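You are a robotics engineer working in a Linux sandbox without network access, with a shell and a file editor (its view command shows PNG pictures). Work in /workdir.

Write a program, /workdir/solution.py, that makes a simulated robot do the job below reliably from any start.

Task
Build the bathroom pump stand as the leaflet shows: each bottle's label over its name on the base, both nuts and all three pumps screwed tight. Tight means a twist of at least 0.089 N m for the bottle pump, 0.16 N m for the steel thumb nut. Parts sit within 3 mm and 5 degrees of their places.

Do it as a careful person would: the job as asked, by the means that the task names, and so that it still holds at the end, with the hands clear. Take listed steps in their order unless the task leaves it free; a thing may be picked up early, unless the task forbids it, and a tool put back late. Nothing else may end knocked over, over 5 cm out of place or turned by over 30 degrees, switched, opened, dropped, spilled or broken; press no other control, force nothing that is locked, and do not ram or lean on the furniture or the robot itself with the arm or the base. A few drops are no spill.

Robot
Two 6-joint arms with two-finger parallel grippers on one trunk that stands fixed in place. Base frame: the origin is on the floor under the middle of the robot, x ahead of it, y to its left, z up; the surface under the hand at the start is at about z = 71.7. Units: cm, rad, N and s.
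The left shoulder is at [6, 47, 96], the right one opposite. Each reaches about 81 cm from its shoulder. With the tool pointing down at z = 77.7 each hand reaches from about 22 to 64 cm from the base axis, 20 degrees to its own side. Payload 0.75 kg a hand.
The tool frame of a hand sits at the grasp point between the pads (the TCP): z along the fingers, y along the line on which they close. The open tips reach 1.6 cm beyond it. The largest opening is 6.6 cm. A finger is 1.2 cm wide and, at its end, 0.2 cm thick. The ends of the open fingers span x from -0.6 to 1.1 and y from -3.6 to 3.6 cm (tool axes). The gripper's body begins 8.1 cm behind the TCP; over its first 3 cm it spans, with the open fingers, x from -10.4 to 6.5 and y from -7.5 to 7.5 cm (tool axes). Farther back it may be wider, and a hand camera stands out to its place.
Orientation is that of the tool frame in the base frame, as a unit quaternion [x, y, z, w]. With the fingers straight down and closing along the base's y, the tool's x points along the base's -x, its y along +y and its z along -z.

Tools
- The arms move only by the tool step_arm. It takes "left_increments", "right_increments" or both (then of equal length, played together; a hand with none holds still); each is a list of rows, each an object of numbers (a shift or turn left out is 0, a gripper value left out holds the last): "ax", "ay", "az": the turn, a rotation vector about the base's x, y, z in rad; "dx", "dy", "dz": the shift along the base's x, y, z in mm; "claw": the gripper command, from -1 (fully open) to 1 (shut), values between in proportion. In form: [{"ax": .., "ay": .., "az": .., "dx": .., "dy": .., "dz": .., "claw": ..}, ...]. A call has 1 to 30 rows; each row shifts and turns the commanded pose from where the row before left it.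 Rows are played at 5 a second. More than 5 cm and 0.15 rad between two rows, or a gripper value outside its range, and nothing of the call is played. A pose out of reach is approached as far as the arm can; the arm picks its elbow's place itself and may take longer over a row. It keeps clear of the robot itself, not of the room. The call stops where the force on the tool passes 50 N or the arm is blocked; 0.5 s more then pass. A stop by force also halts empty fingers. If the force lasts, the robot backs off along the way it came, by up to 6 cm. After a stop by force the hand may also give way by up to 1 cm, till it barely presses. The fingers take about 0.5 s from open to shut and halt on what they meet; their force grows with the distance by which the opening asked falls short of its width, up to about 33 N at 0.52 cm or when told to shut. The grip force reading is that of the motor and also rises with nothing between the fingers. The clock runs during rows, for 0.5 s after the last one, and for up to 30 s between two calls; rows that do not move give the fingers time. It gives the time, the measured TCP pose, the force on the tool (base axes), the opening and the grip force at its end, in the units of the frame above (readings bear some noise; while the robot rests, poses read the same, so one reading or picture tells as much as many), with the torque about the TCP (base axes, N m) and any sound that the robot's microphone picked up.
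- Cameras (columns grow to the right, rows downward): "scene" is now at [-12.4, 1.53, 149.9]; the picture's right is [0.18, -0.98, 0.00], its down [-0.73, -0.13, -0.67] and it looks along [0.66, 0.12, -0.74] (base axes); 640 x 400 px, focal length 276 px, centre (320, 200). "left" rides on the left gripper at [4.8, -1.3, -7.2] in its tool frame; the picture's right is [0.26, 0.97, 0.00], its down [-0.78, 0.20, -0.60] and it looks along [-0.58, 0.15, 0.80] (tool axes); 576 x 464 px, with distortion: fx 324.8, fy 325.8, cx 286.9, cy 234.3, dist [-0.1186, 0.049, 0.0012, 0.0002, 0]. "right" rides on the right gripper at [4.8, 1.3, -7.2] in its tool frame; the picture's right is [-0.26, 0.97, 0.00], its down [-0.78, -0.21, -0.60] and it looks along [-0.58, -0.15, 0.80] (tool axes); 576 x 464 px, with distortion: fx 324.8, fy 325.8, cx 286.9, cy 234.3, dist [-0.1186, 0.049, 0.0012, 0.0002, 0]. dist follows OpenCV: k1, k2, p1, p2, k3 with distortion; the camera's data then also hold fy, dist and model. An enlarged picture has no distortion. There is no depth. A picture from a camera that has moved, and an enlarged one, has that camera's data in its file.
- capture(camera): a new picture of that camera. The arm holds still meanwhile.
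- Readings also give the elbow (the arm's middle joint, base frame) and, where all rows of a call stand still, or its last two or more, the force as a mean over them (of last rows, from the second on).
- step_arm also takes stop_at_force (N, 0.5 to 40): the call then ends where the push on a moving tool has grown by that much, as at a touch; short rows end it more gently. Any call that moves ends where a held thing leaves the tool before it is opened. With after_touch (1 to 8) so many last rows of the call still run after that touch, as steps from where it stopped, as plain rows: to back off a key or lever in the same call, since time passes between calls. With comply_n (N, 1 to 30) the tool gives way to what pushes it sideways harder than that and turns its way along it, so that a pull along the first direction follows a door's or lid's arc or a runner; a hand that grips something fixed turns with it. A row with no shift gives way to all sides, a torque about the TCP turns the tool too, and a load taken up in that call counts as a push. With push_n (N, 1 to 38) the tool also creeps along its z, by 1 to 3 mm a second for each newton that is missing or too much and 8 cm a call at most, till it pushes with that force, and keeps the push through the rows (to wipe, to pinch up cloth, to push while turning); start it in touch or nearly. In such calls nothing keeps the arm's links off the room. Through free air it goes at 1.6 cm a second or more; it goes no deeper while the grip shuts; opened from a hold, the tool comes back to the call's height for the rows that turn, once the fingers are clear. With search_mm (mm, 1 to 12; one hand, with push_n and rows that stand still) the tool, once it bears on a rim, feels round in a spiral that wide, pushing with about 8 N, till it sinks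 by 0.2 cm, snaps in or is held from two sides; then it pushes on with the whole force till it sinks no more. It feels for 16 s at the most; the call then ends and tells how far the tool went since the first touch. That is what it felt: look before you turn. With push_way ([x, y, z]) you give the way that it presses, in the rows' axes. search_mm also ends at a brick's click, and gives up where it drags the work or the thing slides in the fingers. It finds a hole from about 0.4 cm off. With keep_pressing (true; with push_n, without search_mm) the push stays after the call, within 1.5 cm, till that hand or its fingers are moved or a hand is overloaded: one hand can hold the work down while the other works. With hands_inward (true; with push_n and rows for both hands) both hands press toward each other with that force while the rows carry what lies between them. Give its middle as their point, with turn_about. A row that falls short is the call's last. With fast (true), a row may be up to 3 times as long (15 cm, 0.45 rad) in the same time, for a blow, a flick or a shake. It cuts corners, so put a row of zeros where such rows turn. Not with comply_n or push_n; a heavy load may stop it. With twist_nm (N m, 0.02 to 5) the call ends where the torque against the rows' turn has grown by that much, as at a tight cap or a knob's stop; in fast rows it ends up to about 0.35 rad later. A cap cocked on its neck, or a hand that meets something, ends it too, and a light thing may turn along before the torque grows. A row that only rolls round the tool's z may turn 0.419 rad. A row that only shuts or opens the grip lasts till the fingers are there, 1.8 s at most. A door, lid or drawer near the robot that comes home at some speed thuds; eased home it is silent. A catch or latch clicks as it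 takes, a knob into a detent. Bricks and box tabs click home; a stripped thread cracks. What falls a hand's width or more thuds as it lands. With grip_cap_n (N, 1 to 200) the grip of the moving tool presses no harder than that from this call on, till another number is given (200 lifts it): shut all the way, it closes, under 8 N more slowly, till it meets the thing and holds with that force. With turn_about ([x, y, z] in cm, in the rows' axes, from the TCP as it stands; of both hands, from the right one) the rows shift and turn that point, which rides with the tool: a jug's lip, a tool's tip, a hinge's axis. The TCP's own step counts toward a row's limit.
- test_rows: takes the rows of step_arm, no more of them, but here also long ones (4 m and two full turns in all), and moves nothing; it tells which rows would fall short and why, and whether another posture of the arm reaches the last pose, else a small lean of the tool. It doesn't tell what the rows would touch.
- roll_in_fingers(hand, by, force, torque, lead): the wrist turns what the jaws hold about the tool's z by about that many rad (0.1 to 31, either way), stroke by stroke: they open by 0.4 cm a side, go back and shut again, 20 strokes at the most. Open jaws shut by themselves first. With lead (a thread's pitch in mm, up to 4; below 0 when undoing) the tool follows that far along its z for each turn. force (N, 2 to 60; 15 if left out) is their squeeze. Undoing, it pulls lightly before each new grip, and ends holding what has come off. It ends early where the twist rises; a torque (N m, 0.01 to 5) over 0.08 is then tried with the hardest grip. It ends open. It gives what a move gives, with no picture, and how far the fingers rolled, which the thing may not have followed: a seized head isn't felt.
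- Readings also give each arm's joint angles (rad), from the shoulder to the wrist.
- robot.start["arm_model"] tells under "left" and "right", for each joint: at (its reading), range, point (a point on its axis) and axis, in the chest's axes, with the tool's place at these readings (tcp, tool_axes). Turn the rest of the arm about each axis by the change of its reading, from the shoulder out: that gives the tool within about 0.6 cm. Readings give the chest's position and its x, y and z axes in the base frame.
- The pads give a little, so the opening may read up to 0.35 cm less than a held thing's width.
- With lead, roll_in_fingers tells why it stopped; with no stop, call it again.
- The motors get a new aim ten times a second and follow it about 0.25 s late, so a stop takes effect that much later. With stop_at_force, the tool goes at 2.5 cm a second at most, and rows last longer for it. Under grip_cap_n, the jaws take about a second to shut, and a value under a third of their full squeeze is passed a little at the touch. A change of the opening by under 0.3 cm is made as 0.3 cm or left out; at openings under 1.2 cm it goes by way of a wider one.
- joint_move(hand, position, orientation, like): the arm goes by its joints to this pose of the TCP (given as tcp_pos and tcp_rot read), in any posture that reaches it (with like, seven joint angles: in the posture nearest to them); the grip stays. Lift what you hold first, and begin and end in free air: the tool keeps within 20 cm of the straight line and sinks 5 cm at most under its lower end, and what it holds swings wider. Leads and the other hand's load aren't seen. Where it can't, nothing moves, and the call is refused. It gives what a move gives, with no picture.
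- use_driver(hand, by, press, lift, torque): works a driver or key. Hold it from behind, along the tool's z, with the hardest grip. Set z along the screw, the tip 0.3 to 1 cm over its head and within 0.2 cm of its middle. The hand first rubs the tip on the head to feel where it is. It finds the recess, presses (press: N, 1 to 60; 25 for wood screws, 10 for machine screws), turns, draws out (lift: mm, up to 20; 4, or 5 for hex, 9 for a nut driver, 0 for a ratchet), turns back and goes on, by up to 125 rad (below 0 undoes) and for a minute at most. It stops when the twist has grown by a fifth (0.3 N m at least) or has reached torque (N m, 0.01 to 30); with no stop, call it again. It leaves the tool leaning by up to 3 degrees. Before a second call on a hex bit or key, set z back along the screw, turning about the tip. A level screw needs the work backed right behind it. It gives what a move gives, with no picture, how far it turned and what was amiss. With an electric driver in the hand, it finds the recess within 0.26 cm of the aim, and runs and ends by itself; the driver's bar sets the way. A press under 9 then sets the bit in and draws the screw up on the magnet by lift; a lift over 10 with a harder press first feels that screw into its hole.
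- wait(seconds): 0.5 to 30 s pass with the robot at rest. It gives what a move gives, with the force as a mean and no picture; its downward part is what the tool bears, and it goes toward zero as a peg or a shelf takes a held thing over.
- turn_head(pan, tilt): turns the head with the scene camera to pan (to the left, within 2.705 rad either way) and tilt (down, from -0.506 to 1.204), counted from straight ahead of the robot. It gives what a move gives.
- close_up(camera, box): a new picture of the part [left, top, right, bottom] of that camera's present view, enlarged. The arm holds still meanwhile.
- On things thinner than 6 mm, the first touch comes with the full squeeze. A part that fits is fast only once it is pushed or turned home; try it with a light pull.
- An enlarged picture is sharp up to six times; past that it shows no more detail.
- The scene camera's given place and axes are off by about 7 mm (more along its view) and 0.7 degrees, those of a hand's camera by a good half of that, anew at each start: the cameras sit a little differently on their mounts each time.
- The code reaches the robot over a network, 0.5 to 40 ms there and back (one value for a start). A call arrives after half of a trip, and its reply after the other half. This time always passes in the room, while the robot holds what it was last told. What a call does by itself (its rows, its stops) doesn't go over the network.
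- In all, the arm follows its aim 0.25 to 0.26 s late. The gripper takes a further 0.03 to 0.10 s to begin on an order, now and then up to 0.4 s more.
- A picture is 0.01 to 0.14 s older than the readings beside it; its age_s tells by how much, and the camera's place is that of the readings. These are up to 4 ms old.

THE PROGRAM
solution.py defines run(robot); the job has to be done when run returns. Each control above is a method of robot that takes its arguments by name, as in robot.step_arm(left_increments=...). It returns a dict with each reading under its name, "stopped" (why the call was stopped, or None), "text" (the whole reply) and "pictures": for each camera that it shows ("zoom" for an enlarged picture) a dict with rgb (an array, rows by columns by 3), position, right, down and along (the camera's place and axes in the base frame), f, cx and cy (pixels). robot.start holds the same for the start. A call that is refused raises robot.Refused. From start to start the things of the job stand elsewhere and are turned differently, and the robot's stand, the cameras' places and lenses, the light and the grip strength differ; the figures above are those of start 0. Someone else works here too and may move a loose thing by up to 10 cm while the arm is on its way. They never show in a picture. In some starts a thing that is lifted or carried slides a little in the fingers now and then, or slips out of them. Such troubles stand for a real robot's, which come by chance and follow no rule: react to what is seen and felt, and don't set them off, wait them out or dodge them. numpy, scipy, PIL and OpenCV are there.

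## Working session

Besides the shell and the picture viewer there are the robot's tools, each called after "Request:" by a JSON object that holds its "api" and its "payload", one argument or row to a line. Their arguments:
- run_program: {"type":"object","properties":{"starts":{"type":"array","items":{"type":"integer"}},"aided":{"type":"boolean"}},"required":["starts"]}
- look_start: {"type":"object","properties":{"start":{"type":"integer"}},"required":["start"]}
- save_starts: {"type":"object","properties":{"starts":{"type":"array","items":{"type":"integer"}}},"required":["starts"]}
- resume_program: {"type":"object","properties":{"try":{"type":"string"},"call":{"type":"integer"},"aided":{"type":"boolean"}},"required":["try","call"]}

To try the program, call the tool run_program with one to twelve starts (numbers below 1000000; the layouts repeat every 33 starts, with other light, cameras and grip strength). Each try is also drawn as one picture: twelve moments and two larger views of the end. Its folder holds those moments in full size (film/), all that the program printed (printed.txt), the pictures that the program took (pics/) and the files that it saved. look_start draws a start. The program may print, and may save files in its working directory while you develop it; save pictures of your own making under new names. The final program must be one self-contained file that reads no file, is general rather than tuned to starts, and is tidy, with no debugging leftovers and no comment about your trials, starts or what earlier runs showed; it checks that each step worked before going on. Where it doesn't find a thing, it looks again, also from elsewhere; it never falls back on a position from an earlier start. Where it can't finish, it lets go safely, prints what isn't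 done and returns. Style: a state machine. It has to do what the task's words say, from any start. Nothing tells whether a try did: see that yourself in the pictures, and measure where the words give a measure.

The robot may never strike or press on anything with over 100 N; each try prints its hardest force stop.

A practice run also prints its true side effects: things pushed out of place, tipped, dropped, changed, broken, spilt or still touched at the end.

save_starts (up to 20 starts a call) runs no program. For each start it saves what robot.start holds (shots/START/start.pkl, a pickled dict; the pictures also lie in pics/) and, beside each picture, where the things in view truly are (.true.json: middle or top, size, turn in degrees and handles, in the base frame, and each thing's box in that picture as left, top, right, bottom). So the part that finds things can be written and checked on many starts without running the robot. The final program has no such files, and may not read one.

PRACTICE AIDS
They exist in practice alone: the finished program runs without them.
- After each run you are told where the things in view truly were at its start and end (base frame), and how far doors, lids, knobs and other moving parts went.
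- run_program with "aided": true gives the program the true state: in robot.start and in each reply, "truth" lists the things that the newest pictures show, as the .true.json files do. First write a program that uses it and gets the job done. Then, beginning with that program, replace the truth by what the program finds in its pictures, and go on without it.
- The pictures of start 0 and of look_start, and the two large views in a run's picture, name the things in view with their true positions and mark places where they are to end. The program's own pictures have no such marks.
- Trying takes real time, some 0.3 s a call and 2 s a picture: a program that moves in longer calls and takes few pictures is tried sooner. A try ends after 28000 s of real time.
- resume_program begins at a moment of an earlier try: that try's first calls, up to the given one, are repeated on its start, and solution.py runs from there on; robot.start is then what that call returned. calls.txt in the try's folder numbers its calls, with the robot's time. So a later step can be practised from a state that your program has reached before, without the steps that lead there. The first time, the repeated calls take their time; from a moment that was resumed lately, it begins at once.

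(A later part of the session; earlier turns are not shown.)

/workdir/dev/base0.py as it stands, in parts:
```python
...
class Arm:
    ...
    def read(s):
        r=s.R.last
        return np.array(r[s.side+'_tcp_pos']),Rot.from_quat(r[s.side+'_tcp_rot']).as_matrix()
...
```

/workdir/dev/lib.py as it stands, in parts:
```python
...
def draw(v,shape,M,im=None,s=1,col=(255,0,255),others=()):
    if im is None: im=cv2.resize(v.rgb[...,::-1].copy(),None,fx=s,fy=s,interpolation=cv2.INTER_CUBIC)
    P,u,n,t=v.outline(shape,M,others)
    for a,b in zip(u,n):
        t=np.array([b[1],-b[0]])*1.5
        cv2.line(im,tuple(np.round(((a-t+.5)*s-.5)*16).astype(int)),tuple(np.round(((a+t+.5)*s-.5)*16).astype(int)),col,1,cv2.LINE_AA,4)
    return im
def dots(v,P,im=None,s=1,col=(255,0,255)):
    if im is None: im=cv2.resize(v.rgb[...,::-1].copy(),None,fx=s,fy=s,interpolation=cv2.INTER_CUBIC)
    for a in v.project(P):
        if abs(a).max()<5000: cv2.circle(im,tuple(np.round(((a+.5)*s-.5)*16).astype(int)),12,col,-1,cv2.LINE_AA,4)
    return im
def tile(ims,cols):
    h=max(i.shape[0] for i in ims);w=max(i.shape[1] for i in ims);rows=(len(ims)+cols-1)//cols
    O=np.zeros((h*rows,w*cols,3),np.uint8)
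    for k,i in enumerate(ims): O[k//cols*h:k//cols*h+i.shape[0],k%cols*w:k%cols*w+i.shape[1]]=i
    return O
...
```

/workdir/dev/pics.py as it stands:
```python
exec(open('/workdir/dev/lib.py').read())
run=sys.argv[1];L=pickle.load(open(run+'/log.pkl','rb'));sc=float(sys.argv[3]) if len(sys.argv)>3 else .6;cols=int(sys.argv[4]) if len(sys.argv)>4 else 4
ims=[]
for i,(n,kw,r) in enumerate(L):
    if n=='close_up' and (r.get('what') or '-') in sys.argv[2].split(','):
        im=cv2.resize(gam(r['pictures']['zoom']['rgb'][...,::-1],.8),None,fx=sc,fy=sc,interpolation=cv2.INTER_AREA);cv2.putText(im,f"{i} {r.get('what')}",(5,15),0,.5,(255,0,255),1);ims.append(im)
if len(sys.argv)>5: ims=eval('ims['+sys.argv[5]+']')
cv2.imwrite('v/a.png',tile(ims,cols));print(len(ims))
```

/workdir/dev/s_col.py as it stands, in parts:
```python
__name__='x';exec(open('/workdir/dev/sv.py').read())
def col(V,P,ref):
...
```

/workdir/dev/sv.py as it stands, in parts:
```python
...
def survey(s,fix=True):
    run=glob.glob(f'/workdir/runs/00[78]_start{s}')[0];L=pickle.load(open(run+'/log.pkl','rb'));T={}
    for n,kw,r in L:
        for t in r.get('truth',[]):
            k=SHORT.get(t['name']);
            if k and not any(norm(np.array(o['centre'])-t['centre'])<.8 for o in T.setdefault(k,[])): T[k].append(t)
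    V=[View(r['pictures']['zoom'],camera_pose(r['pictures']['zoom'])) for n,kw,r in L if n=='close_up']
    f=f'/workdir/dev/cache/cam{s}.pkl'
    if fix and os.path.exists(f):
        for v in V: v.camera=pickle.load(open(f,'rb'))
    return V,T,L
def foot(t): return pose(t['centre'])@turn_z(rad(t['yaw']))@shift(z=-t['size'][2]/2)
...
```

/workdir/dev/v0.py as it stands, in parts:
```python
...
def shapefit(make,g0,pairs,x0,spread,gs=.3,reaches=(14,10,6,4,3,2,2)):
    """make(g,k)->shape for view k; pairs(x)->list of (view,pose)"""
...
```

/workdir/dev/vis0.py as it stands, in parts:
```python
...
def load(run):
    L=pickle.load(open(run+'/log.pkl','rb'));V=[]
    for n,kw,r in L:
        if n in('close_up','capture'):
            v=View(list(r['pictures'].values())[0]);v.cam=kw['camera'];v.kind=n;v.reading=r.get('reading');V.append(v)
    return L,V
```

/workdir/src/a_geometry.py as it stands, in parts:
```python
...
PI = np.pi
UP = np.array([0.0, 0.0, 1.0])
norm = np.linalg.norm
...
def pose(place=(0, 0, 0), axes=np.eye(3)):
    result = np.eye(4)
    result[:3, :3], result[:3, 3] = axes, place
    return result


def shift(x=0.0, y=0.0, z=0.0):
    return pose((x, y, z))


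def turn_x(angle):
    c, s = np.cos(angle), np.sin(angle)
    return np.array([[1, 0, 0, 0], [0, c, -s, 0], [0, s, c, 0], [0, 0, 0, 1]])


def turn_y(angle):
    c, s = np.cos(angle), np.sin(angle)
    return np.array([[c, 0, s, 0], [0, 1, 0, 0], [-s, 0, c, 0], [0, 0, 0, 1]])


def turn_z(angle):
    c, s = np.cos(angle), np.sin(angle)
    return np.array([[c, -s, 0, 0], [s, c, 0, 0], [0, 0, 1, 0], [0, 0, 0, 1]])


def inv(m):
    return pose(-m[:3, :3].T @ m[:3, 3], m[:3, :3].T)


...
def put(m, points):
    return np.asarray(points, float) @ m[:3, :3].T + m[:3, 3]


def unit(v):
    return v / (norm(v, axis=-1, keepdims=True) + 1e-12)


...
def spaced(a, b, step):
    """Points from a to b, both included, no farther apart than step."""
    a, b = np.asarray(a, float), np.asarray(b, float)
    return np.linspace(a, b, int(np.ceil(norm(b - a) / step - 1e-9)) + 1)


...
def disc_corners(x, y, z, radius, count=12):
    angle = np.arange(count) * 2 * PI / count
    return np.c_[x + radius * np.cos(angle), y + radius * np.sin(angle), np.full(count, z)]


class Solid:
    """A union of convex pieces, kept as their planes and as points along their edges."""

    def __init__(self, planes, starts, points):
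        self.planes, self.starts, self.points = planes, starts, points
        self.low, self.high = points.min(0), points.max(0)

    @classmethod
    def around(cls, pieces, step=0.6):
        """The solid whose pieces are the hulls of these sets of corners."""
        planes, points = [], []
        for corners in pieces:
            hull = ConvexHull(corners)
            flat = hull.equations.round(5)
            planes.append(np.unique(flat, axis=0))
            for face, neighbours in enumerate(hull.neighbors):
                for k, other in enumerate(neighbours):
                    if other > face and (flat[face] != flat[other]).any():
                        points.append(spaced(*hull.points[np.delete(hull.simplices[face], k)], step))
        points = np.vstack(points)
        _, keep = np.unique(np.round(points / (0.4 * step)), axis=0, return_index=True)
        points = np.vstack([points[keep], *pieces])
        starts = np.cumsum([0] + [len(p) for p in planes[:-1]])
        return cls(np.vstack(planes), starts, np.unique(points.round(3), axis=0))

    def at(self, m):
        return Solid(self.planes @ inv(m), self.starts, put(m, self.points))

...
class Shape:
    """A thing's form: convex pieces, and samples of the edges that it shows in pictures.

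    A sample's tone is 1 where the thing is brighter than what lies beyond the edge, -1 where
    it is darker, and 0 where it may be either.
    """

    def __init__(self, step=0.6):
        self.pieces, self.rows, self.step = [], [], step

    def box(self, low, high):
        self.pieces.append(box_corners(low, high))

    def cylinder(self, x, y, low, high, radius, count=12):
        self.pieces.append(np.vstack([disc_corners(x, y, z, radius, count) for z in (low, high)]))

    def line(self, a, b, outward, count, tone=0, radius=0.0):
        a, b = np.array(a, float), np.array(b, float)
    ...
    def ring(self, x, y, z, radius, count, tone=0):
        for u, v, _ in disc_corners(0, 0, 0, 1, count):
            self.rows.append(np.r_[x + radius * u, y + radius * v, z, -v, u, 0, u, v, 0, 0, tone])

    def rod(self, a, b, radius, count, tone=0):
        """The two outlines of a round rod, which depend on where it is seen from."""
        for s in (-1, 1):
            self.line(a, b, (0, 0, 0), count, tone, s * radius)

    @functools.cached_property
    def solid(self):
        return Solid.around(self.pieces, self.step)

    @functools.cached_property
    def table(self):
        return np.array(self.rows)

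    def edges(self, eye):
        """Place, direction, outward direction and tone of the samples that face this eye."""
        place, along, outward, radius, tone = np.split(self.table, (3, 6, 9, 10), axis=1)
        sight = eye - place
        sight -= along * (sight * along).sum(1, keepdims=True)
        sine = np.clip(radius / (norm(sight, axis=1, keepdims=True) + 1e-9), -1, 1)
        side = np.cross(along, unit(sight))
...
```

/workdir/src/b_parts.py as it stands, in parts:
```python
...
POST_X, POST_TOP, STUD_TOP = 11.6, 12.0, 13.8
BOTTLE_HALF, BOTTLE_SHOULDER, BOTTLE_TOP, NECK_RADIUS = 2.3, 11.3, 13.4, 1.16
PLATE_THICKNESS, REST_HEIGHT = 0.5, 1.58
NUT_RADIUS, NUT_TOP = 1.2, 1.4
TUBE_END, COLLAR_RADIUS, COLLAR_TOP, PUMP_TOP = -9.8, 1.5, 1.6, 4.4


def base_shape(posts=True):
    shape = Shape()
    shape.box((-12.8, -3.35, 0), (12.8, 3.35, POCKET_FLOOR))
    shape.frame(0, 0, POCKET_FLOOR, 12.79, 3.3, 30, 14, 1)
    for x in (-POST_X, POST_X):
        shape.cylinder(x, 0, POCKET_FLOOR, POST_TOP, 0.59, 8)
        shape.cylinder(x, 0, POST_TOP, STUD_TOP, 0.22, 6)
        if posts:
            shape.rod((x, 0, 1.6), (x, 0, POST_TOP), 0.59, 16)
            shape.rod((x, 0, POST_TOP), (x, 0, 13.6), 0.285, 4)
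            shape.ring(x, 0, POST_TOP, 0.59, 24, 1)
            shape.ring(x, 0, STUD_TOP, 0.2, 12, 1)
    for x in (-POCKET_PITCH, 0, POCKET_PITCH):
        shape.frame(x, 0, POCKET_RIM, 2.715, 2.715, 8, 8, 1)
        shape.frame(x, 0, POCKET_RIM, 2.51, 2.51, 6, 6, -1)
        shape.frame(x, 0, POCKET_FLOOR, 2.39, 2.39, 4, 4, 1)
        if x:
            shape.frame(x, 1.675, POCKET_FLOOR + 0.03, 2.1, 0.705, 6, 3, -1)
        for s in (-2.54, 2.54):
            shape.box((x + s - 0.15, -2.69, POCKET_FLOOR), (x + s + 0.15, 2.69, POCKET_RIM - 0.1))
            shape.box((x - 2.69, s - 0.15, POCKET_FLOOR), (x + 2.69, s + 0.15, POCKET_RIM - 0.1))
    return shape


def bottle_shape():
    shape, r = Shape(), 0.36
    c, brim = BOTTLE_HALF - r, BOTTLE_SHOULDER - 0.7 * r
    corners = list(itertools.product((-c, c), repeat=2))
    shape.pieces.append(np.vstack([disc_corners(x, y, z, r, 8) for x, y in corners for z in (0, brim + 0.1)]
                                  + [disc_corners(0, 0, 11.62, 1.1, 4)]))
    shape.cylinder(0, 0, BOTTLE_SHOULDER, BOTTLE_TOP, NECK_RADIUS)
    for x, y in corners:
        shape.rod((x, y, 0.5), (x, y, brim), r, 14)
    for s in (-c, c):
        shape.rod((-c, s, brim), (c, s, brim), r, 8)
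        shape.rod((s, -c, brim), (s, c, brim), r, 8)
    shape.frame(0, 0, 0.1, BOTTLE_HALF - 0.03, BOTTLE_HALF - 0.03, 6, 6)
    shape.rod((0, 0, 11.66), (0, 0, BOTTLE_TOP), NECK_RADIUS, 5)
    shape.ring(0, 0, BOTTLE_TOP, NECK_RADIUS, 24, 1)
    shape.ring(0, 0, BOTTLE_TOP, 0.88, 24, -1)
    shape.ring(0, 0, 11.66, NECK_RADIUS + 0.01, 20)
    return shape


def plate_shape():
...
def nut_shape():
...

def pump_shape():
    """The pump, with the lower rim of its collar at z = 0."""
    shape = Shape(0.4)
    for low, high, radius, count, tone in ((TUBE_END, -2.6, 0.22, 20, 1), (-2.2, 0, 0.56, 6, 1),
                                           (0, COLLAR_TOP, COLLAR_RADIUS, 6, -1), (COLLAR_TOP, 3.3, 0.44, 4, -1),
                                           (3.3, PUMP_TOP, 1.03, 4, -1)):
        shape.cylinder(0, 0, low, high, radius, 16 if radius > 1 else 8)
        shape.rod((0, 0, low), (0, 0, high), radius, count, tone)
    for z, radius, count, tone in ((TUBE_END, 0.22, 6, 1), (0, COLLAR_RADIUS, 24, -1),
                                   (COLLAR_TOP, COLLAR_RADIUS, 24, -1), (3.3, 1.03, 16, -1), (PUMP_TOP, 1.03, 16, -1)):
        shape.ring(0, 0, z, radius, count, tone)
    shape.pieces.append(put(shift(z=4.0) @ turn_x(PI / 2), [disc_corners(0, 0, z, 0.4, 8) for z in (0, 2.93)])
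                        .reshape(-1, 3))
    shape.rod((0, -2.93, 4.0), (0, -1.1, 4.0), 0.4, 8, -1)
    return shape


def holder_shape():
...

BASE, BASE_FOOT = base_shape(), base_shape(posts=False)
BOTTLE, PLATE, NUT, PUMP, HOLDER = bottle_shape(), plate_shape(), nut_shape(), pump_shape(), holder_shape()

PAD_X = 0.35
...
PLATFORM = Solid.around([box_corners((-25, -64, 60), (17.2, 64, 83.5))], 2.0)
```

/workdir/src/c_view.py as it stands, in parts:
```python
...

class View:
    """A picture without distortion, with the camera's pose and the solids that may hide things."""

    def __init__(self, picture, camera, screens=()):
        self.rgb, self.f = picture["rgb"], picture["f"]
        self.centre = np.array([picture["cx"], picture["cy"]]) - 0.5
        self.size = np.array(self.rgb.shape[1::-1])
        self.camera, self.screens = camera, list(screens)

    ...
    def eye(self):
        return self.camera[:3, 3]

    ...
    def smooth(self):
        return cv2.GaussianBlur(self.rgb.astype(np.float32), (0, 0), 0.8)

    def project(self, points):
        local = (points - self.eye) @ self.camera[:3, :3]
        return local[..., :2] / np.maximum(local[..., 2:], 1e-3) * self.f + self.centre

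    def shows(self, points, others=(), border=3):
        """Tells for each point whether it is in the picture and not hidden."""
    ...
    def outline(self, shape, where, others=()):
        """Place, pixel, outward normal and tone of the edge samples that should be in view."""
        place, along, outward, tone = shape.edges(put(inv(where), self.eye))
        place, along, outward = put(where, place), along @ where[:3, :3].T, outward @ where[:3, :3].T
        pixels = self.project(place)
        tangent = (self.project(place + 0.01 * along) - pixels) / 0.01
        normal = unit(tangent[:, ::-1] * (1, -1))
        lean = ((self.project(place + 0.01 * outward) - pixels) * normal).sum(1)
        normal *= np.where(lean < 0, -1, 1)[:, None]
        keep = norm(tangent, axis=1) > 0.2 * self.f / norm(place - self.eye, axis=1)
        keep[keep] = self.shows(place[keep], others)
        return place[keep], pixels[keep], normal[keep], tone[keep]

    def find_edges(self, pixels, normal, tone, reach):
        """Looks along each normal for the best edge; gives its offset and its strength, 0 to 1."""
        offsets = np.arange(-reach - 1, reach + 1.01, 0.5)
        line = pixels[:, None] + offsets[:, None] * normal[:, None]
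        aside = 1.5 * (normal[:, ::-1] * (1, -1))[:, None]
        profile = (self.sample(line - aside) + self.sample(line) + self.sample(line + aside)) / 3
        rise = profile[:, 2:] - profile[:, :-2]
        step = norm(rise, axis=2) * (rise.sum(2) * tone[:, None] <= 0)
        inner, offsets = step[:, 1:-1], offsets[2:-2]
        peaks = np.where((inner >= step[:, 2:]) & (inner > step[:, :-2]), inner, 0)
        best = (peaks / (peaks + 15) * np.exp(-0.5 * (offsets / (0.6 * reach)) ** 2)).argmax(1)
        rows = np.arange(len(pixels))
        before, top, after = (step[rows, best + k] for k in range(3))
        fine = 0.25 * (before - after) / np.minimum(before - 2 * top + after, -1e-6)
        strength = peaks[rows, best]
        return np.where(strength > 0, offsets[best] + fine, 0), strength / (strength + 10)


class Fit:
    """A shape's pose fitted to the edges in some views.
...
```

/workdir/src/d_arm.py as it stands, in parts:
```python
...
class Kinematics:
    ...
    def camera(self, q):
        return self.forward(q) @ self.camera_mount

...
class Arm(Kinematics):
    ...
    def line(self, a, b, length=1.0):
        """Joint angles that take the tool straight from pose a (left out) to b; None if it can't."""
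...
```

```bash
cd /workdir && cat > dev/s_leaf.py <<'E'
__name__='x';exec(open('/workdir/dev/sv.py').read())
ims=[]
for s in(0,15):
    V,T,L=survey(s);pc=[r for n,kw,r in L if n=='capture'][0]['pictures']['scene'];v=View(pc,V[0].camera);M=foot(T['leaf'][0])
    P=np.vstack([spaced(a,b,2) for a,b in(((-21,-9.65,0),(21,-9.65,0)),((-21,0,26.5),(21,0,26.5)),((-21,-9.65,0),(-21,0,26.5)),((21,-9.65,0),(21,0,26.5)),((21,9.65,0),(21,0,26.5)),((-21,9.65,0),(-21,0,26.5)))])
    im=dots(v,put(M,P),s=3);ims.append(im[50:650,300:1250])
L=pickle.load(open('runs/027_start0/log.pkl','rb'))
cv2.imwrite('v/a.png',tile(ims,2))
E
OMP_NUM_THREADS=1 python3 dev/s_leaf.py; python3 -c "
import cv2,glob
im=cv2.imread(sorted(glob.glob('/workdir/runs/027_start0/film/*'))[-1]);print(im.shape);cv2.imwrite('/workdir/v/b.png',cv2.resize(im[150:280,220:440],None,fx=4,fy=4,interpolation=cv2.INTER_CUBIC))"
```

```text
(400, 640, 3)
```

View /workdir/v/a.png

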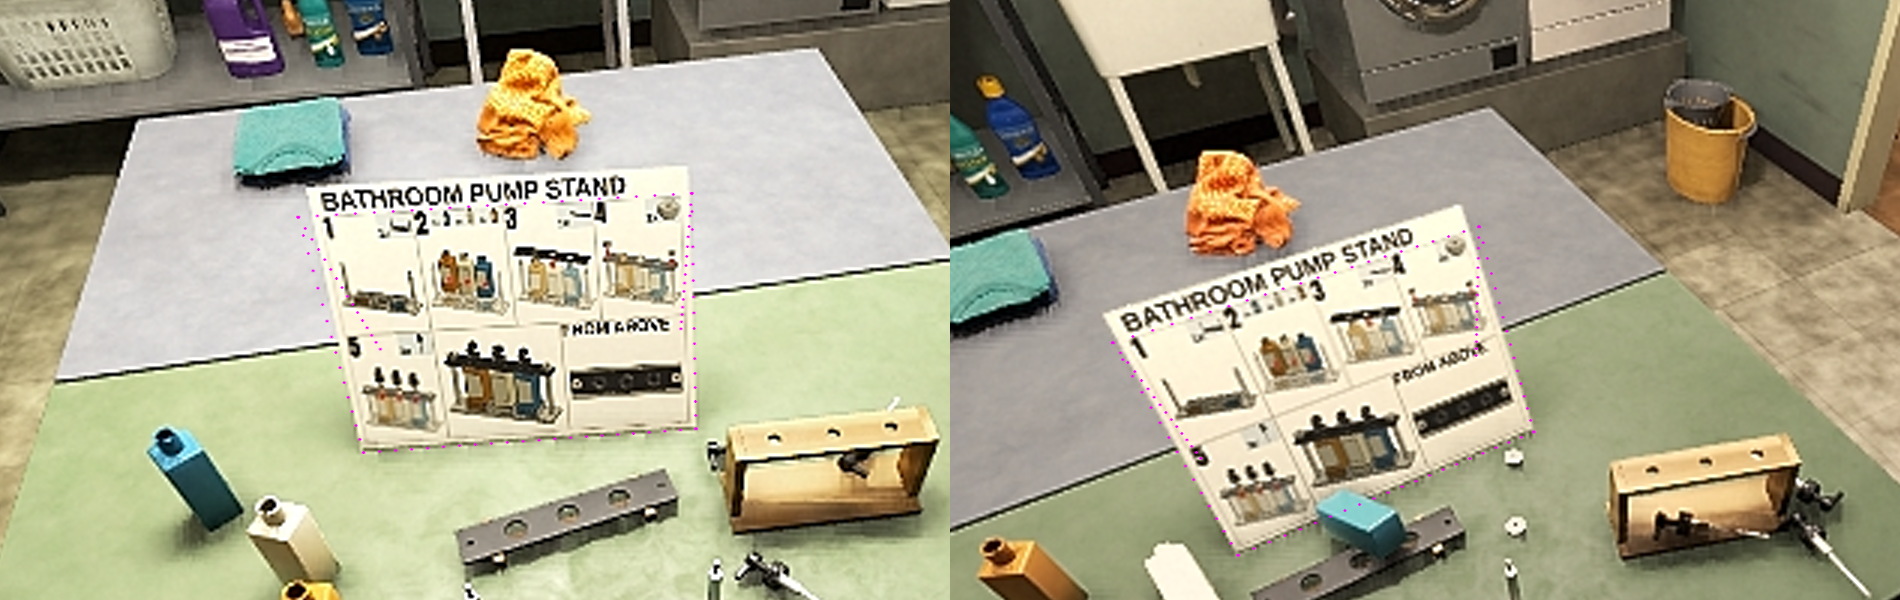

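```bash
cd /workdir && cat > dev/s_leaf.py <<'E'
__name__='x';exec(open('/workdir/dev/sv.py').read())
def make(g,k):
    s=Shape();s.box((0,20,0),(1,21,1))
    s.line((-21,g['y0'],g['z0']),(21,g['y0'],g['z0']),(0,-1,0),30,1);s.line((-21,g['y1'],26.5),(21,g['y1'],26.5),(0,1,0),30,1)
    for x in(-g['w'],g['w']): s.line((x,g['y0'],g['z0']),(x,g['y1'],26.5),(x,0,0),30,1)
    return s
exec(open('/workdir/dev/v0.py').read().split('\n',1)[1])
P=[]
for s in(0,1,2,3,5,6,8,11,13,14,16,17):
    V,T,L=survey(s);pc=[r for n,kw,r in L if n=='capture'][0]['pictures']['scene'];P+=[(v,foot(T['leaf'][0]),0) for v in V+[View(pc,V[0].camera)]]
shapefit(make,dict(y0=-9.6,z0=.1,y1=3.7,w=21),lambda x:P,np.zeros(1),[1],1,(6,4,3,2))
L=pickle.load(open('runs/017_start0/log.pkl','rb')) if os.path.exists('runs/017_start0/log.pkl') else None
E
OMP_NUM_THREADS=1 python3 dev/s_leaf.py; ls runs/025_start0/film runs/019_start0/pics runs/020_start0/pics runs/021_start0/pics | head -80 | tr '\n' ' '; python3 dev/pics.py runs/015_start0 after,held .7 4
```

```text
{'y0': -9.7, 'z0': 0.58, 'y1': 5.61, 'w': 21.04} inl 0.89 x [0.]
runs/020_start0/pics: 248_zoom.json 248_zoom.png 250_zoom.json 250_zoom.png  runs/021_start0/pics: 248_zoom.json 248_zoom.png 250_zoom.json 250_zoom.png  runs/025_start0/film: 00_362s.png 01_362s.png 02_382s.png 03_382s.png 04_382s.png 05_382s.png 06_402s.png 07_402s.png 08_402s.png 09_402s.png 10_418s.png 11_418s.png 11ls: cannot access 'runs/019_start0/pics': No such file or directory
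```

View /workdir/v/a.png

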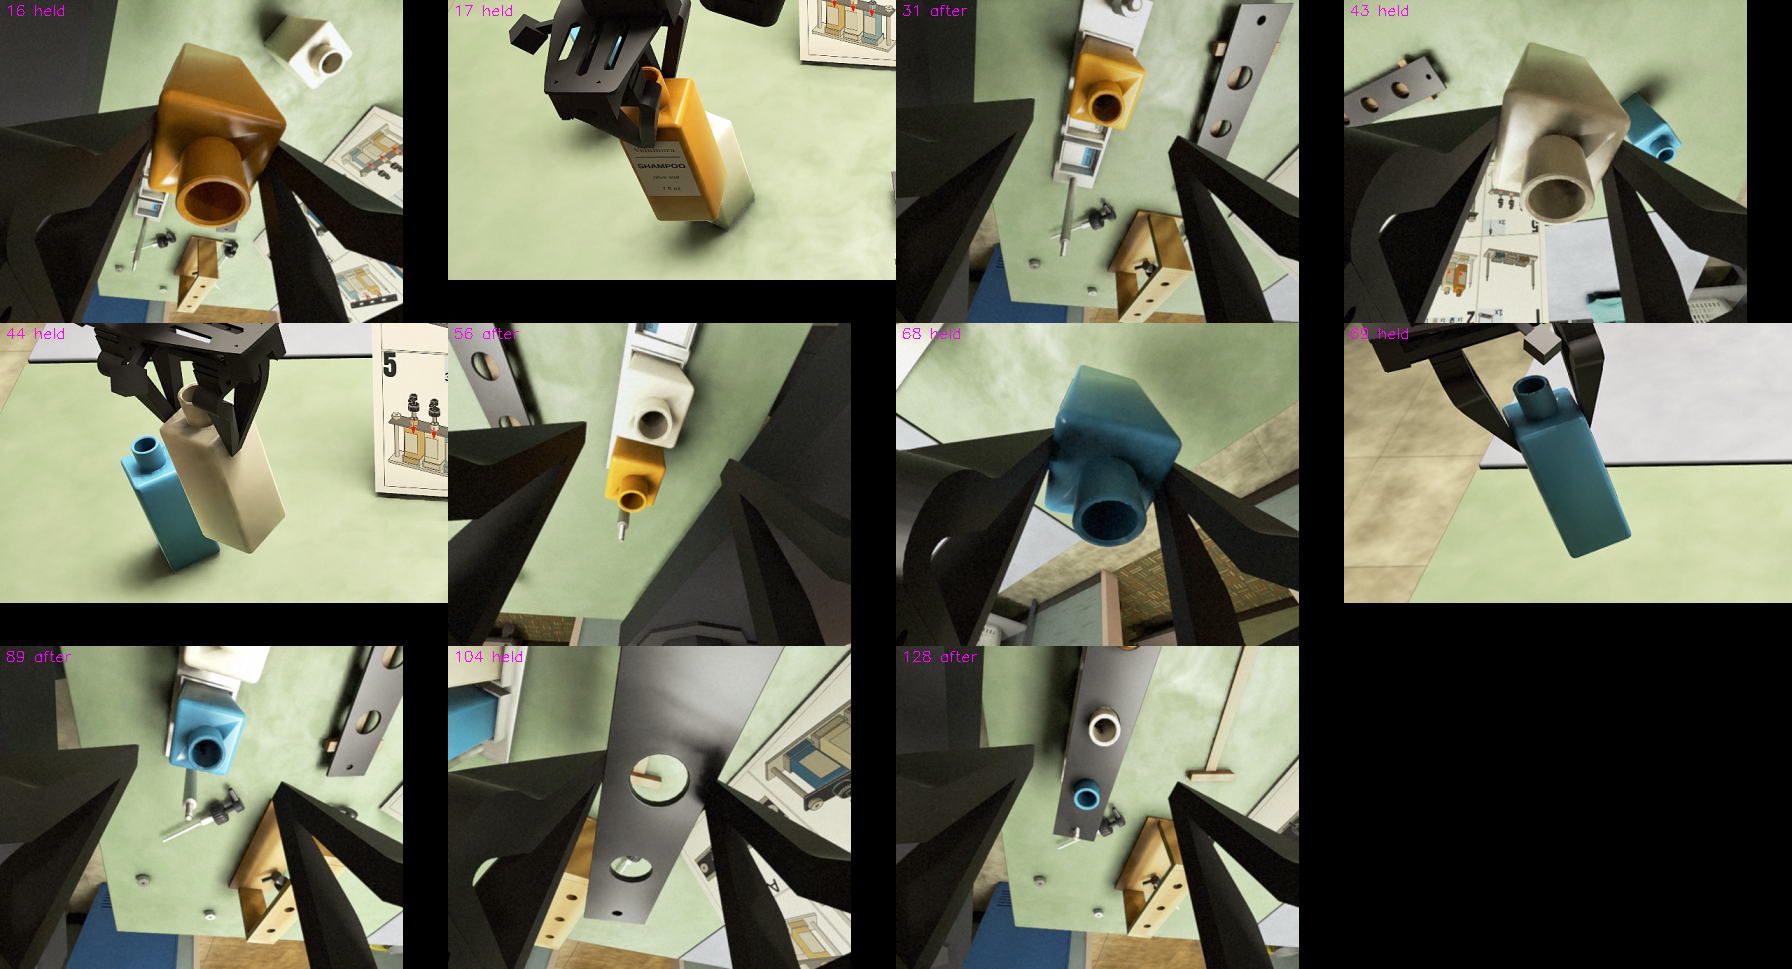

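```bash
cd /workdir && python3 - <<'E'
import re
p='src/a_geometry.py';s=open(p).read()
s=s.replace('''    """A union of convex pieces, kept as their planes and as points along their edges."""

    def __init__(self, planes, starts, points):
        self.planes, self.starts, self.points = planes, starts, points
        self.low''','''    """A union of convex pieces, kept as their planes and as points along their edges."""

    def __init__(self, pieces, where, planes, starts, points):
        self.pieces, self.where = pieces, where
        self.planes, self.starts, self.points = planes, starts, points
        self.low''')
s=s.replace("return cls(np.vstack(planes), starts, np.unique(points.round(3), axis=0))","return cls(pieces, np.eye(4), np.vstack(planes), starts, np.unique(points.round(3), axis=0))")
s=s.replace("return Solid(self.planes @ inv(m), self.starts, put(m, self.points))","return Solid(self.pieces, m @ self.where, self.planes @ inv(m), self.starts, put(m, self.points))")
s=s.replace('''    it is darker, and 0 where it may be either.
    """

    def __init__(self, step=0.6):
        self.pieces, self.rows, self.step = [], [], step
''','''    it is darker, and 0 where it may be either. dark holds places that always look dark.
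    """

    def __init__(self, step=0.6):
        self.pieces, self.rows, self.step, self.dark = [], [], step, np.zeros((0, 3))
''')
s+='''
    def outline(self, where, camera):
        """Place, slope of the sight line, outward normal and tone of the samples facing a camera."""
        place, along, outward, tone = self.edges(put(inv(where), camera[:3, 3]))
        seen = inv(camera) @ where
        local, along, outward = put(seen, place), along @ seen[:3, :3].T, outward @ seen[:3, :3].T
        slope = local[:, :2] / np.maximum(local[:, 2:], 1e-3)
        tangent = along[:, :2] - slope * along[:, 2:]
        normal = unit(tangent[:, ::-1] * (1, -1))
        lean = ((outward[:, :2] - slope * outward[:, 2:]) * normal).sum(1, keepdims=True)
        keep = norm(tangent, axis=1) > 0.2
        return put(where, place[keep]), slope[keep], np.where(lean < 0, -normal, normal)[keep], tone[keep]
'''
open(p,'w').write(s)
p='src/c_view.py';s=open(p).read()
a=s.index('        place, along, outward, tone = shape.edges');b=s.index('    def find_edges')
s=s[:a]+'''        place, slope, normal, tone = shape.outline(where, self.camera)
        keep = self.shows(place, others)
        return place[keep], slope[keep] * self.f + self.centre, normal[keep], tone[keep]

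'''+s[b:]
s=s.replace('''    def project(self, points):''','''    @functools.cached_property
    def dark(self):
        """For each pixel how dark it is, from 0 to 1."""
        light = self.smooth.max(2)
        return np.clip(2.5 - light / (0.24 * np.percentile(light[::4, ::4], 70)), 0, 1).astype(np.float32)

    def project(self, points):''')
s=s.replace('''class View:''','''def stitch(pictures):
    """One picture out of equally enlarged parts of a camera's view."""
    first = pictures[0]
    height, width = first["rgb"].shape[:2]
    centres = np.array([(p["cx"], p["cy"]) for p in pictures])
    centre = centres.max(0)
    size = tuple(int(n) for n in centre - centres.min(0) + (width, height))
    weight = np.outer(np.bartlett(height + 2)[1:-1], np.bartlett(width + 2)[1:-1])[..., None] ** 2
    total = 0
    for picture, offset in zip(pictures, centre - centres):
        weighted = np.dstack([picture["rgb"] * weight, weight]).astype(np.float32)
        total = total + cv2.warpAffine(weighted, np.c_[np.eye(2), offset], size)
    return dict(first, rgb=total[..., :3] / (total[..., 3:] + 1e-20), cx=centre[0], cy=centre[1])


class View:''')
open(p,'w').write(s)
p='src/b_parts.py';s=open(p).read()
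s=s.replace('''    shape.ring(0, 0, 11.66, NECK_RADIUS + 0.01, 20)
''','''    shape.ring(0, 0, 11.66, NECK_RADIUS + 0.01, 20)
''')
s=s.replace('''def pump_shape():
    """The pump, with the lower rim of its collar at z = 0."""''','''def pump_shape(spout=True):
    """The pump, with the lower rim of its collar at z = 0."""''')
s=s.replace('''    shape.pieces.append(put(shift(z=4.0) @ turn_x(PI / 2), [disc_corners(0, 0, z, 0.4, 8) for z in (0, 2.93)])
                        .reshape(-1, 3))
    shape.rod((0, -2.93, 4.0), (0, -1.1, 4.0), 0.4, 8, -1)
    return shape
''','''    shape.dark = np.vstack([disc_corners(0, 0, z, radius, 6) for z, radius in ((0.5, 1), (1.1, 1), (3.9, 0.6))])
    if spout:
        ends = [disc_corners(0, 0, z, 0.4, 8) for z in (0, SPOUT_END)]
        shape.pieces.append(put(shift(z=SPOUT_Z) @ turn_x(PI / 2), np.vstack(ends)))
        shape.rod((0, -SPOUT_END, SPOUT_Z), (0, -1.1, SPOUT_Z), 0.4, 8, -1)
        shape.dark = np.vstack([shape.dark, spaced((0, -1.3, SPOUT_Z), (0, -2.7, SPOUT_Z), 0.25)])
    return shape
''')
s=s.replace('''TUBE_END, COLLAR_RADIUS, COLLAR_TOP, PUMP_TOP = -9.8, 1.5, 1.6, 4.4
''','''TUBE_END, COLLAR_RADIUS, COLLAR_TOP, PUMP_TOP, SPOUT_Z, SPOUT_END = -9.8, 1.5, 1.6, 4.4, 4.0, 2.93
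''')
s=s.replace('''BASE, BASE_FOOT = base_shape(), base_shape(posts=False)
BOTTLE, PLATE, NUT, PUMP, HOLDER = bottle_shape(), plate_shape(), nut_shape(), pump_shape(), holder_shape()
''','''def rest_shape():
    shape = Shape(0.8)
    shape.box((-9.6, -1.0, 0), (9.6, 1.0, 0.6))
    for x in (-9.6, 8.2):
        shape.box((x, -3.2, 0), (x + 1.4, 3.2, REST_HEIGHT))
    return shape


def leaflet_shape():
    shape = Shape(1.5)
    section = ((-9.75, 0), (-9.75, 0.6), (5.6, 26.6), (9.7, 26.6), (9.7, 0))
    shape.pieces.append(np.array([(x, y, z) for x in (-21, 21) for y, z in section]))
    shape.line((-21, -9.75, 0.6), (21, -9.75, 0.6), (0, -1, 0), 30, 1)
    for x in (-21, 21):
        shape.line((x, -9.75, 0.6), (x, -4.3, 9.8), (x, 0, 0), 15, 1)
    return shape


BASE, BOTTLE, PLATE, NUT = base_shape(), bottle_shape(), plate_shape(), nut_shape()
PUMP, PUMP_CORE = pump_shape(), pump_shape(spout=False)
HOLDER, REST, LEAFLET = holder_shape(), rest_shape(), leaflet_shape()
''')
s=s.replace('def base_shape(posts=True):','def base_shape():')
s=s.replace('''        if posts:
            shape.rod((x, 0, 1.6), (x, 0, POST_TOP), 0.59, 16)
            shape.rod((x, 0, POST_TOP), (x, 0, 13.6), 0.285, 4)
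            shape.ring(x, 0, POST_TOP, 0.59, 24, 1)
            shape.ring(x, 0, STUD_TOP, 0.2, 12, 1)
''','''        shape.rod((x, 0, 1.6), (x, 0, POST_TOP), 0.59, 16)
        shape.rod((x, 0, POST_TOP), (x, 0, 13.6), 0.285, 4)
        shape.ring(x, 0, POST_TOP, 0.59, 24, 1)
        shape.ring(x, 0, STUD_TOP, 0.2, 12, 1)
''')
open(p,'w').write(s)
E
git init -q 2>/dev/null; mv src/d_arm.py src/e_arm.py
cat > src/d_search.py <<'E'


class Chart:
    """A view's edges and dark places, laid onto level planes over the table."""

    CELL, LEVEL, WAYS, MARGIN = 0.4, 1.2, 28, 70
    DARK, HIDDEN = 1 << 28, 1 << 29

    def __init__(self, view, zone, table, others=()):
        self.view, self.table = view, table
        self.solids = view.screens + list(others)
        self.corner = np.array([zone[0][0], zone[1][1]])
        self.columns, self.rows = (np.subtract(zone[1], zone[0]) / self.CELL).astype(int) + 1
        blur = 0.4 * self.CELL / 2 * view.f / (view.eye[2] - table)
        self.image = cv2.GaussianBlur(view.smooth, (0, 0), blur) if blur > 0.8 else view.smooth
        self.layers, self.answers = {}, {}

    def place(self, row, column):
        return np.array([self.corner[0] + self.CELL * column, self.corner[1] - self.CELL * row, self.table])

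    def _hidden(self, z):
        """Marks the pixels in which something else stands before the plane at this height."""
        mask = np.zeros(self.image.shape[:2], np.uint8)
        for solid in self.solids:
            for piece in solid.pieces:
                corners = put(solid.where, piece)
                if corners[:, 2].max() > z + 0.3:
                    corners[:, 2] = np.maximum(corners[:, 2], z)
                    pixels = np.clip(self.view.project(corners), -2e4, 2e4).astype(np.int32)
                    cv2.fillConvexPoly(mask, cv2.convexHull(pixels), 255)
        return mask

    def _layer(self, level):
        """For each cell a bit for each way in which it gets brighter there, and two more bits."""
        view, step = self.view, self.CELL / 2
        x, y, z = self.place(-self.MARGIN, -self.MARGIN) + UP * level * self.LEVEL
        lens = np.array([[view.f, 0, view.centre[0]], [0, view.f, view.centre[1]], [0, 0, 1]])
        plane = lens @ inv(view.camera)[:3] @ np.array([[step, 0, x], [0, -step, y], [0, 0, z], [0, 0, 1]])
        size = 2 * (self.columns + 2 * self.MARGIN), 2 * (self.rows + 2 * self.MARGIN)

        def flat(image, outside=0):
            return cv2.warpPerspective(image, plane, size, flags=cv2.INTER_LINEAR | cv2.WARP_INVERSE_MAP,
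                                       borderValue=outside)

        image = flat(self.image)
        dx, dy = cv2.Sobel(image, -1, 1, 0), cv2.Sobel(image, -1, 0, 1)
        ones = np.ones((1, 3), np.float32)
        strong = cv2.transform(dx * dx + dy * dy, ones) > 55 ** 2
        way = cv2.phase(cv2.transform(dx, ones), cv2.transform(dy, ones)) * (self.WAYS / (2 * PI)) + 0.5
        bits = strong * (1 << way.astype(np.int32) % self.WAYS)
        bits = bits[1:-1:2] | bits[2::2] | bits[:-2:2]
        bits = bits[:, 1:-1:2] | bits[:, 2::2] | bits[:, :-2:2]
        behind = np.add.outer(plane[2, 1] * np.arange(size[1]), plane[2, 0] * np.arange(size[0])) + plane[2, 2] < 1
        hidden = (cv2.dilate(flat(self._hidden(z), 255), np.ones((3, 3))) > 0) | behind
        bits |= self.DARK * (flat(view.dark)[1:-1:2, 1:-1:2] > 0.5)
        return np.where(hidden[1:-1:2, 1:-1:2], self.HIDDEN, bits)

    def _answer(self, level, wanted):
        """3 where the wanted bits are found, 0 where they are missing, 1 where the cell is hidden."""
        if (level, wanted) not in self.answers:
            if level not in self.layers:
                self.layers[level] = self._layer(level)
            layer = self.layers[level]
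            self.answers[level, wanted] = (layer & wanted > 0) * np.uint8(3) + (layer == self.HIDDEN)
        return self.answers[level, wanted]

    def score(self, shape, rest, first, last):
        """For each cell of these rows, how well the shape in this resting pose fits there."""
        middle = self.place((first + last) / 2, self.columns / 2)
        where, above = pose(middle) @ rest, pose(self.view.eye) @ turn_x(PI)
        place, _, normal, tone = shape.outline(where, above)
        way = np.round(np.arctan2(*-normal.T[::-1]) * self.WAYS / (2 * PI)).astype(int)
        rising, falling = (sum(1 << (way + turn + k) % self.WAYS for k in (-1, 0, 1)) for turn in (0, self.WAYS // 2))
        wanted = rising * (tone >= 0) + falling * (tone <= 0)
        some = np.linspace(0, len(place) - 1, min(len(place), 85 - len(shape.dark))).astype(int)
        place = np.vstack([place[some], put(where, shape.dark)])
        wanted = np.r_[wanted[some], np.full(len(shape.dark), self.DARK)]
        level = np.round((place[:, 2] - self.table) / self.LEVEL).astype(int)
        sight = place - self.view.eye
        place = self.view.eye + sight * ((self.table + level * self.LEVEL - self.view.eye[2]) / sight[:, 2])[:, None]
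        offset = np.round((place - middle)[:, :2] * (1, -1) / self.CELL - 0.5).astype(int)
        offset = np.clip(offset + self.MARGIN, 0, 2 * self.MARGIN - 1)
        total = np.zeros((last - first, self.columns), np.uint8)
        for height, bits, (column, row) in zip(level.tolist(), wanted.tolist(), offset.tolist()):
            total += self._answer(height, bits)[first + row:last + row, column:column + self.columns]
        return total * np.float32(1 / (3 * len(place)))


def candidates(shape, rests, charts, count):
    """The poses in which the shape fits best on these charts of one zone, with their scores."""
    chart = charts[0]
    best = np.zeros((chart.rows, chart.columns), np.float32)
    which = np.zeros(best.shape, int)
    strip = 0.6 * (chart.view.eye[2] - chart.table) / chart.CELL
    bounds = np.linspace(0, chart.rows, int(chart.rows / strip) + 2).astype(int)
    for first, last in zip(bounds, bounds[1:]):
        for index, rest in enumerate(rests):
            score = sum(c.score(shape, rest, first, last) for c in charts) / len(charts)
            which[first:last][score > best[first:last]] = index
            best[first:last] = np.maximum(best[first:last], score)
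    for c in charts:
        c.answers.clear()
    result = []
    for _ in range(count):
        row, column = np.unravel_index(best.argmax(), best.shape)
        if best[row, column] < 0.4:
            break
        result.append((best[row, column], pose(chart.place(row, column)) @ rests[which[row, column]]))
        best[max(row - 3, 0):row + 4, max(column - 3, 0):column + 4] = 0
    return result


def turned(rest, span, step):
    """A resting pose turned about the vertical through a span of angles."""
    return [turn_z(yaw) @ rest for yaw in np.linspace(0, span, int(span / step + 0.5), endpoint=False)]
E
cat >> dev/sv.py <<'E'
def mosaic(s,fix=True):
    V,T,L=survey(s,fix);return View(stitch([r['pictures']['zoom'] for n,kw,r in L if n=='close_up']),V[0].camera),T
E
sed -i 's/v.rgb\[...,::-1\].copy()/v.rgb[...,::-1].astype(np.uint8)/' dev/lib.py
cat > dev/s_1.py <<'E'
__name__='x';exec(open('/workdir/dev/sv.py').read())
ZONE=((20,-62),(80,68));I=np.eye(4)
LY=shift(z=1.4)@turn_y(PI/2)@shift(z=1)
K=dict(base=(BASE,turned(I,PI,.045),['base']),pl=(PLATE,turned(shift(z=1.58),PI,.045),['pl']),bo=(BOTTLE,turned(I,PI/2,.17),['sh','co','bw']),
 hold=(HOLDER,turned(I,PI,.06)+turned(shift(z=11.25)@turn_y(PI/2)@shift(z=-5.35),2*PI,.1),['hold']),leaf=(LEAFLET,turned(turn_z(-2.5),1.9,.025),['leaf']),nut=(NUT,[I],['nut']),pu=(PUMP_CORE,turned(LY,2*PI,.06),['pu']))
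MID=dict(base=6.9,pl=.25,bo=6.7,hold=5.4,leaf=13.25,nut=.7,pu=-2.7)
for s in map(int,sys.argv[1:]):
    v,T=mosaic(s);z=foot(T['base'][0])[2,3];C=Chart(v,ZONE,z,[PLATFORM]);print('start',s)
    for k,(sh,rests,names) in K.items():
        t=time.time();c=candidates(sh,rests,[C],8);t1=time.time();out=[]
        for sc,M in c:
            f=Fit(sh,M,[v],[.5,.5,.3,.02,.02,.1],(6,4,3,2,2),[PLATFORM]);d=min([norm(put(f.pose,(0,0,MID[k]))-t_['centre']) for n in names for t_ in T.get(n,[])]+[99])
            out.append(f"{sc*100:.0f}/{f.quality*100:.0f}{'*' if d<(2 if k=='pu' else .8) else ' '}")
        print(f'  {k:5s}{t1-t:.1f} {time.time()-t1:.1f}',' '.join(out))
E
OMP_NUM_THREADS=1 python3 dev/s_1.py 0 2 10 14
```

```text
start 0
  base 0.6 0.1 69/77* 57/35  51/27  51/29  51/34  51/33  47/29  47/25 
  pl   0.1 0.0 96/89* 73/52  72/60  72/44  72/45  69/37  69/63  67/42 
  bo   0.0 0.0 89/79* 87/83* 87/80* 67/34  66/48  66/51  65/49  65/49 
  hold 0.4 0.0 93/85* 75/40  75/41  74/54  73/44  73/39  73/35  73/42 
  leaf 0.1 0.0 100/100* 70/47  70/53  68/30  68/63  67/62  65/45  65/52 
  nut  0.0 0.0 90/97* 89/97* 85/60  85/61  79/56  73/41  69/35  68/47 
  pu   0.2 0.0 76/64* 62/27  60/28  60/41  59/22  59/42  59/34  58/20 
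start 2
  base 0.5 0.1 78/86* 62/30  53/32  49/33  49/26  47/36  46/29  46/28 
  pl   0.1 0.0 95/91* 72/31  69/31  69/40  68/58  68/44  68/44  68/22 
  bo   0.0 0.0 78/61* 71/67* 69/68* 62/35  62/31  62/43  61/37  61/48 
  hold 0.4 0.0 94/75* 89/37  82/36  81/43  80/44  80/31  76/29  76/46 
  leaf 0.1 0.0 100/100* 88/68  87/100  82/68  72/53  72/17  70/47  68/58 
  nut  0.0 0.0 90/92* 89/89* 81/56  79/62  73/56  69/35  65/37  61/47 
  pu   0.2 0.0 89/86* 69/40* 68/21* 67/55* 67/32* 65/31  64/42  64/38 
start 10
  base 0.5 0.1 78/87* 53/37  52/23  49/41  49/29  48/29  45/25  45/22 
  pl   0.1 0.0 99/90* 69/29  69/54  69/44  67/44  67/30  66/35  66/44 
  bo   0.0 0.0 87/70* 84/79* 79/79* 71/37  69/44  67/41  64/41  62/40 
  hold 0.4 0.0 100/87* 72/58  71/40  70/41  70/40  69/58  68/40  67/45 
  leaf 0.1 0.0 93/93  70/35  67/58  67/63  66/63  65/38  62/58  62/52 
  nut  0.0 0.0 94/94* 92/94* 84/58  77/37  77/52  71/58  65/34  63/40 
  pu   0.2 0.0 87/89* 73/66* 65/54* 62/25  61/40  60/30  60/35* 59/30 
start 14
  base 0.5 0.1 81/88* 58/36  55/36  51/30  49/26  49/26  49/32  49/40 
  pl   0.1 0.0 98/90* 72/63  72/40  72/30  71/43  69/33  67/30  67/45 
  bo   0.0 0.0 91/84* 79/75* 79/80* 67/29  67/39  65/42  65/37  65/31 
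  hold 0.4 0.0 95/87* 75/38  75/38  74/36  73/46  73/40  72/34  71/56 
  leaf 0.1 0.0 100/100* 87/100  85/98  72/58  68/57  63/53  63/55  63/63 
  nut  0.0 0.0 90/92* 84/58  82/73* 79/53  77/53  76/37  74/34  69/40 
  pu   0.2 0.0 75/56* 66/28  65/35* 65/22  64/36* 64/55* 62/32  62/33 
```

```bash
cd /workdir && cat > dev/s_2.py <<'E'
__name__='x';exec(open('/workdir/dev/sv.py').read())
ZONE=((20,-62),(80,68));I=np.eye(4)
LY=shift(z=1.4)@turn_y(PI/2)@shift(z=1);ims=[]
for s in map(int,sys.argv[1:]):
    v,T=mosaic(s);z=foot(T['base'][0])[2,3];C=Chart(v,ZONE,z,[PLATFORM]);c=candidates(PUMP_CORE,turned(LY,2*PI,.06),[C],10)
    for t in T['pu']:
        u=v.project(np.array(t['centre'])).astype(int);im=cv2.resize(v.rgb[...,::-1].astype(np.uint8),None,fx=2,fy=2,interpolation=cv2.INTER_CUBIC)
        b=[m for m in c if norm(put(m[1],(0,0,-2.7))-t['centre'])<2.5]
        if b:
            f=Fit(PUMP_CORE,b[0][1],[v],[.5,.5,.3,.05,.05,.1],(6,4,3,2,2));draw(v,PUMP_CORE,f.pose,im,2)
        sl=np.s_[max(2*u[1]-130,0):2*u[1]+130,2*u[0]-160:2*u[0]+160];im=im[sl].copy()
        if b: cv2.putText(im,f'{b[0][0]:.2f} {f.quality:.2f} z{f.pose[2,3]-z:.1f} {np.degrees(f.pose[2,2]):.0f}',(5,15),0,.5,(0,0,255),1)
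        ims+=[im,cv2.cvtColor((255*cv2.resize(v.dark,None,fx=2,fy=2)[sl]).astype(np.uint8),cv2.COLOR_GRAY2BGR)]
cv2.imwrite('v/a.png',tile(ims,6))
E
OMP_NUM_THREADS=1 python3 dev/s_2.py 0 2 10 14
```

```text
(no output)
```

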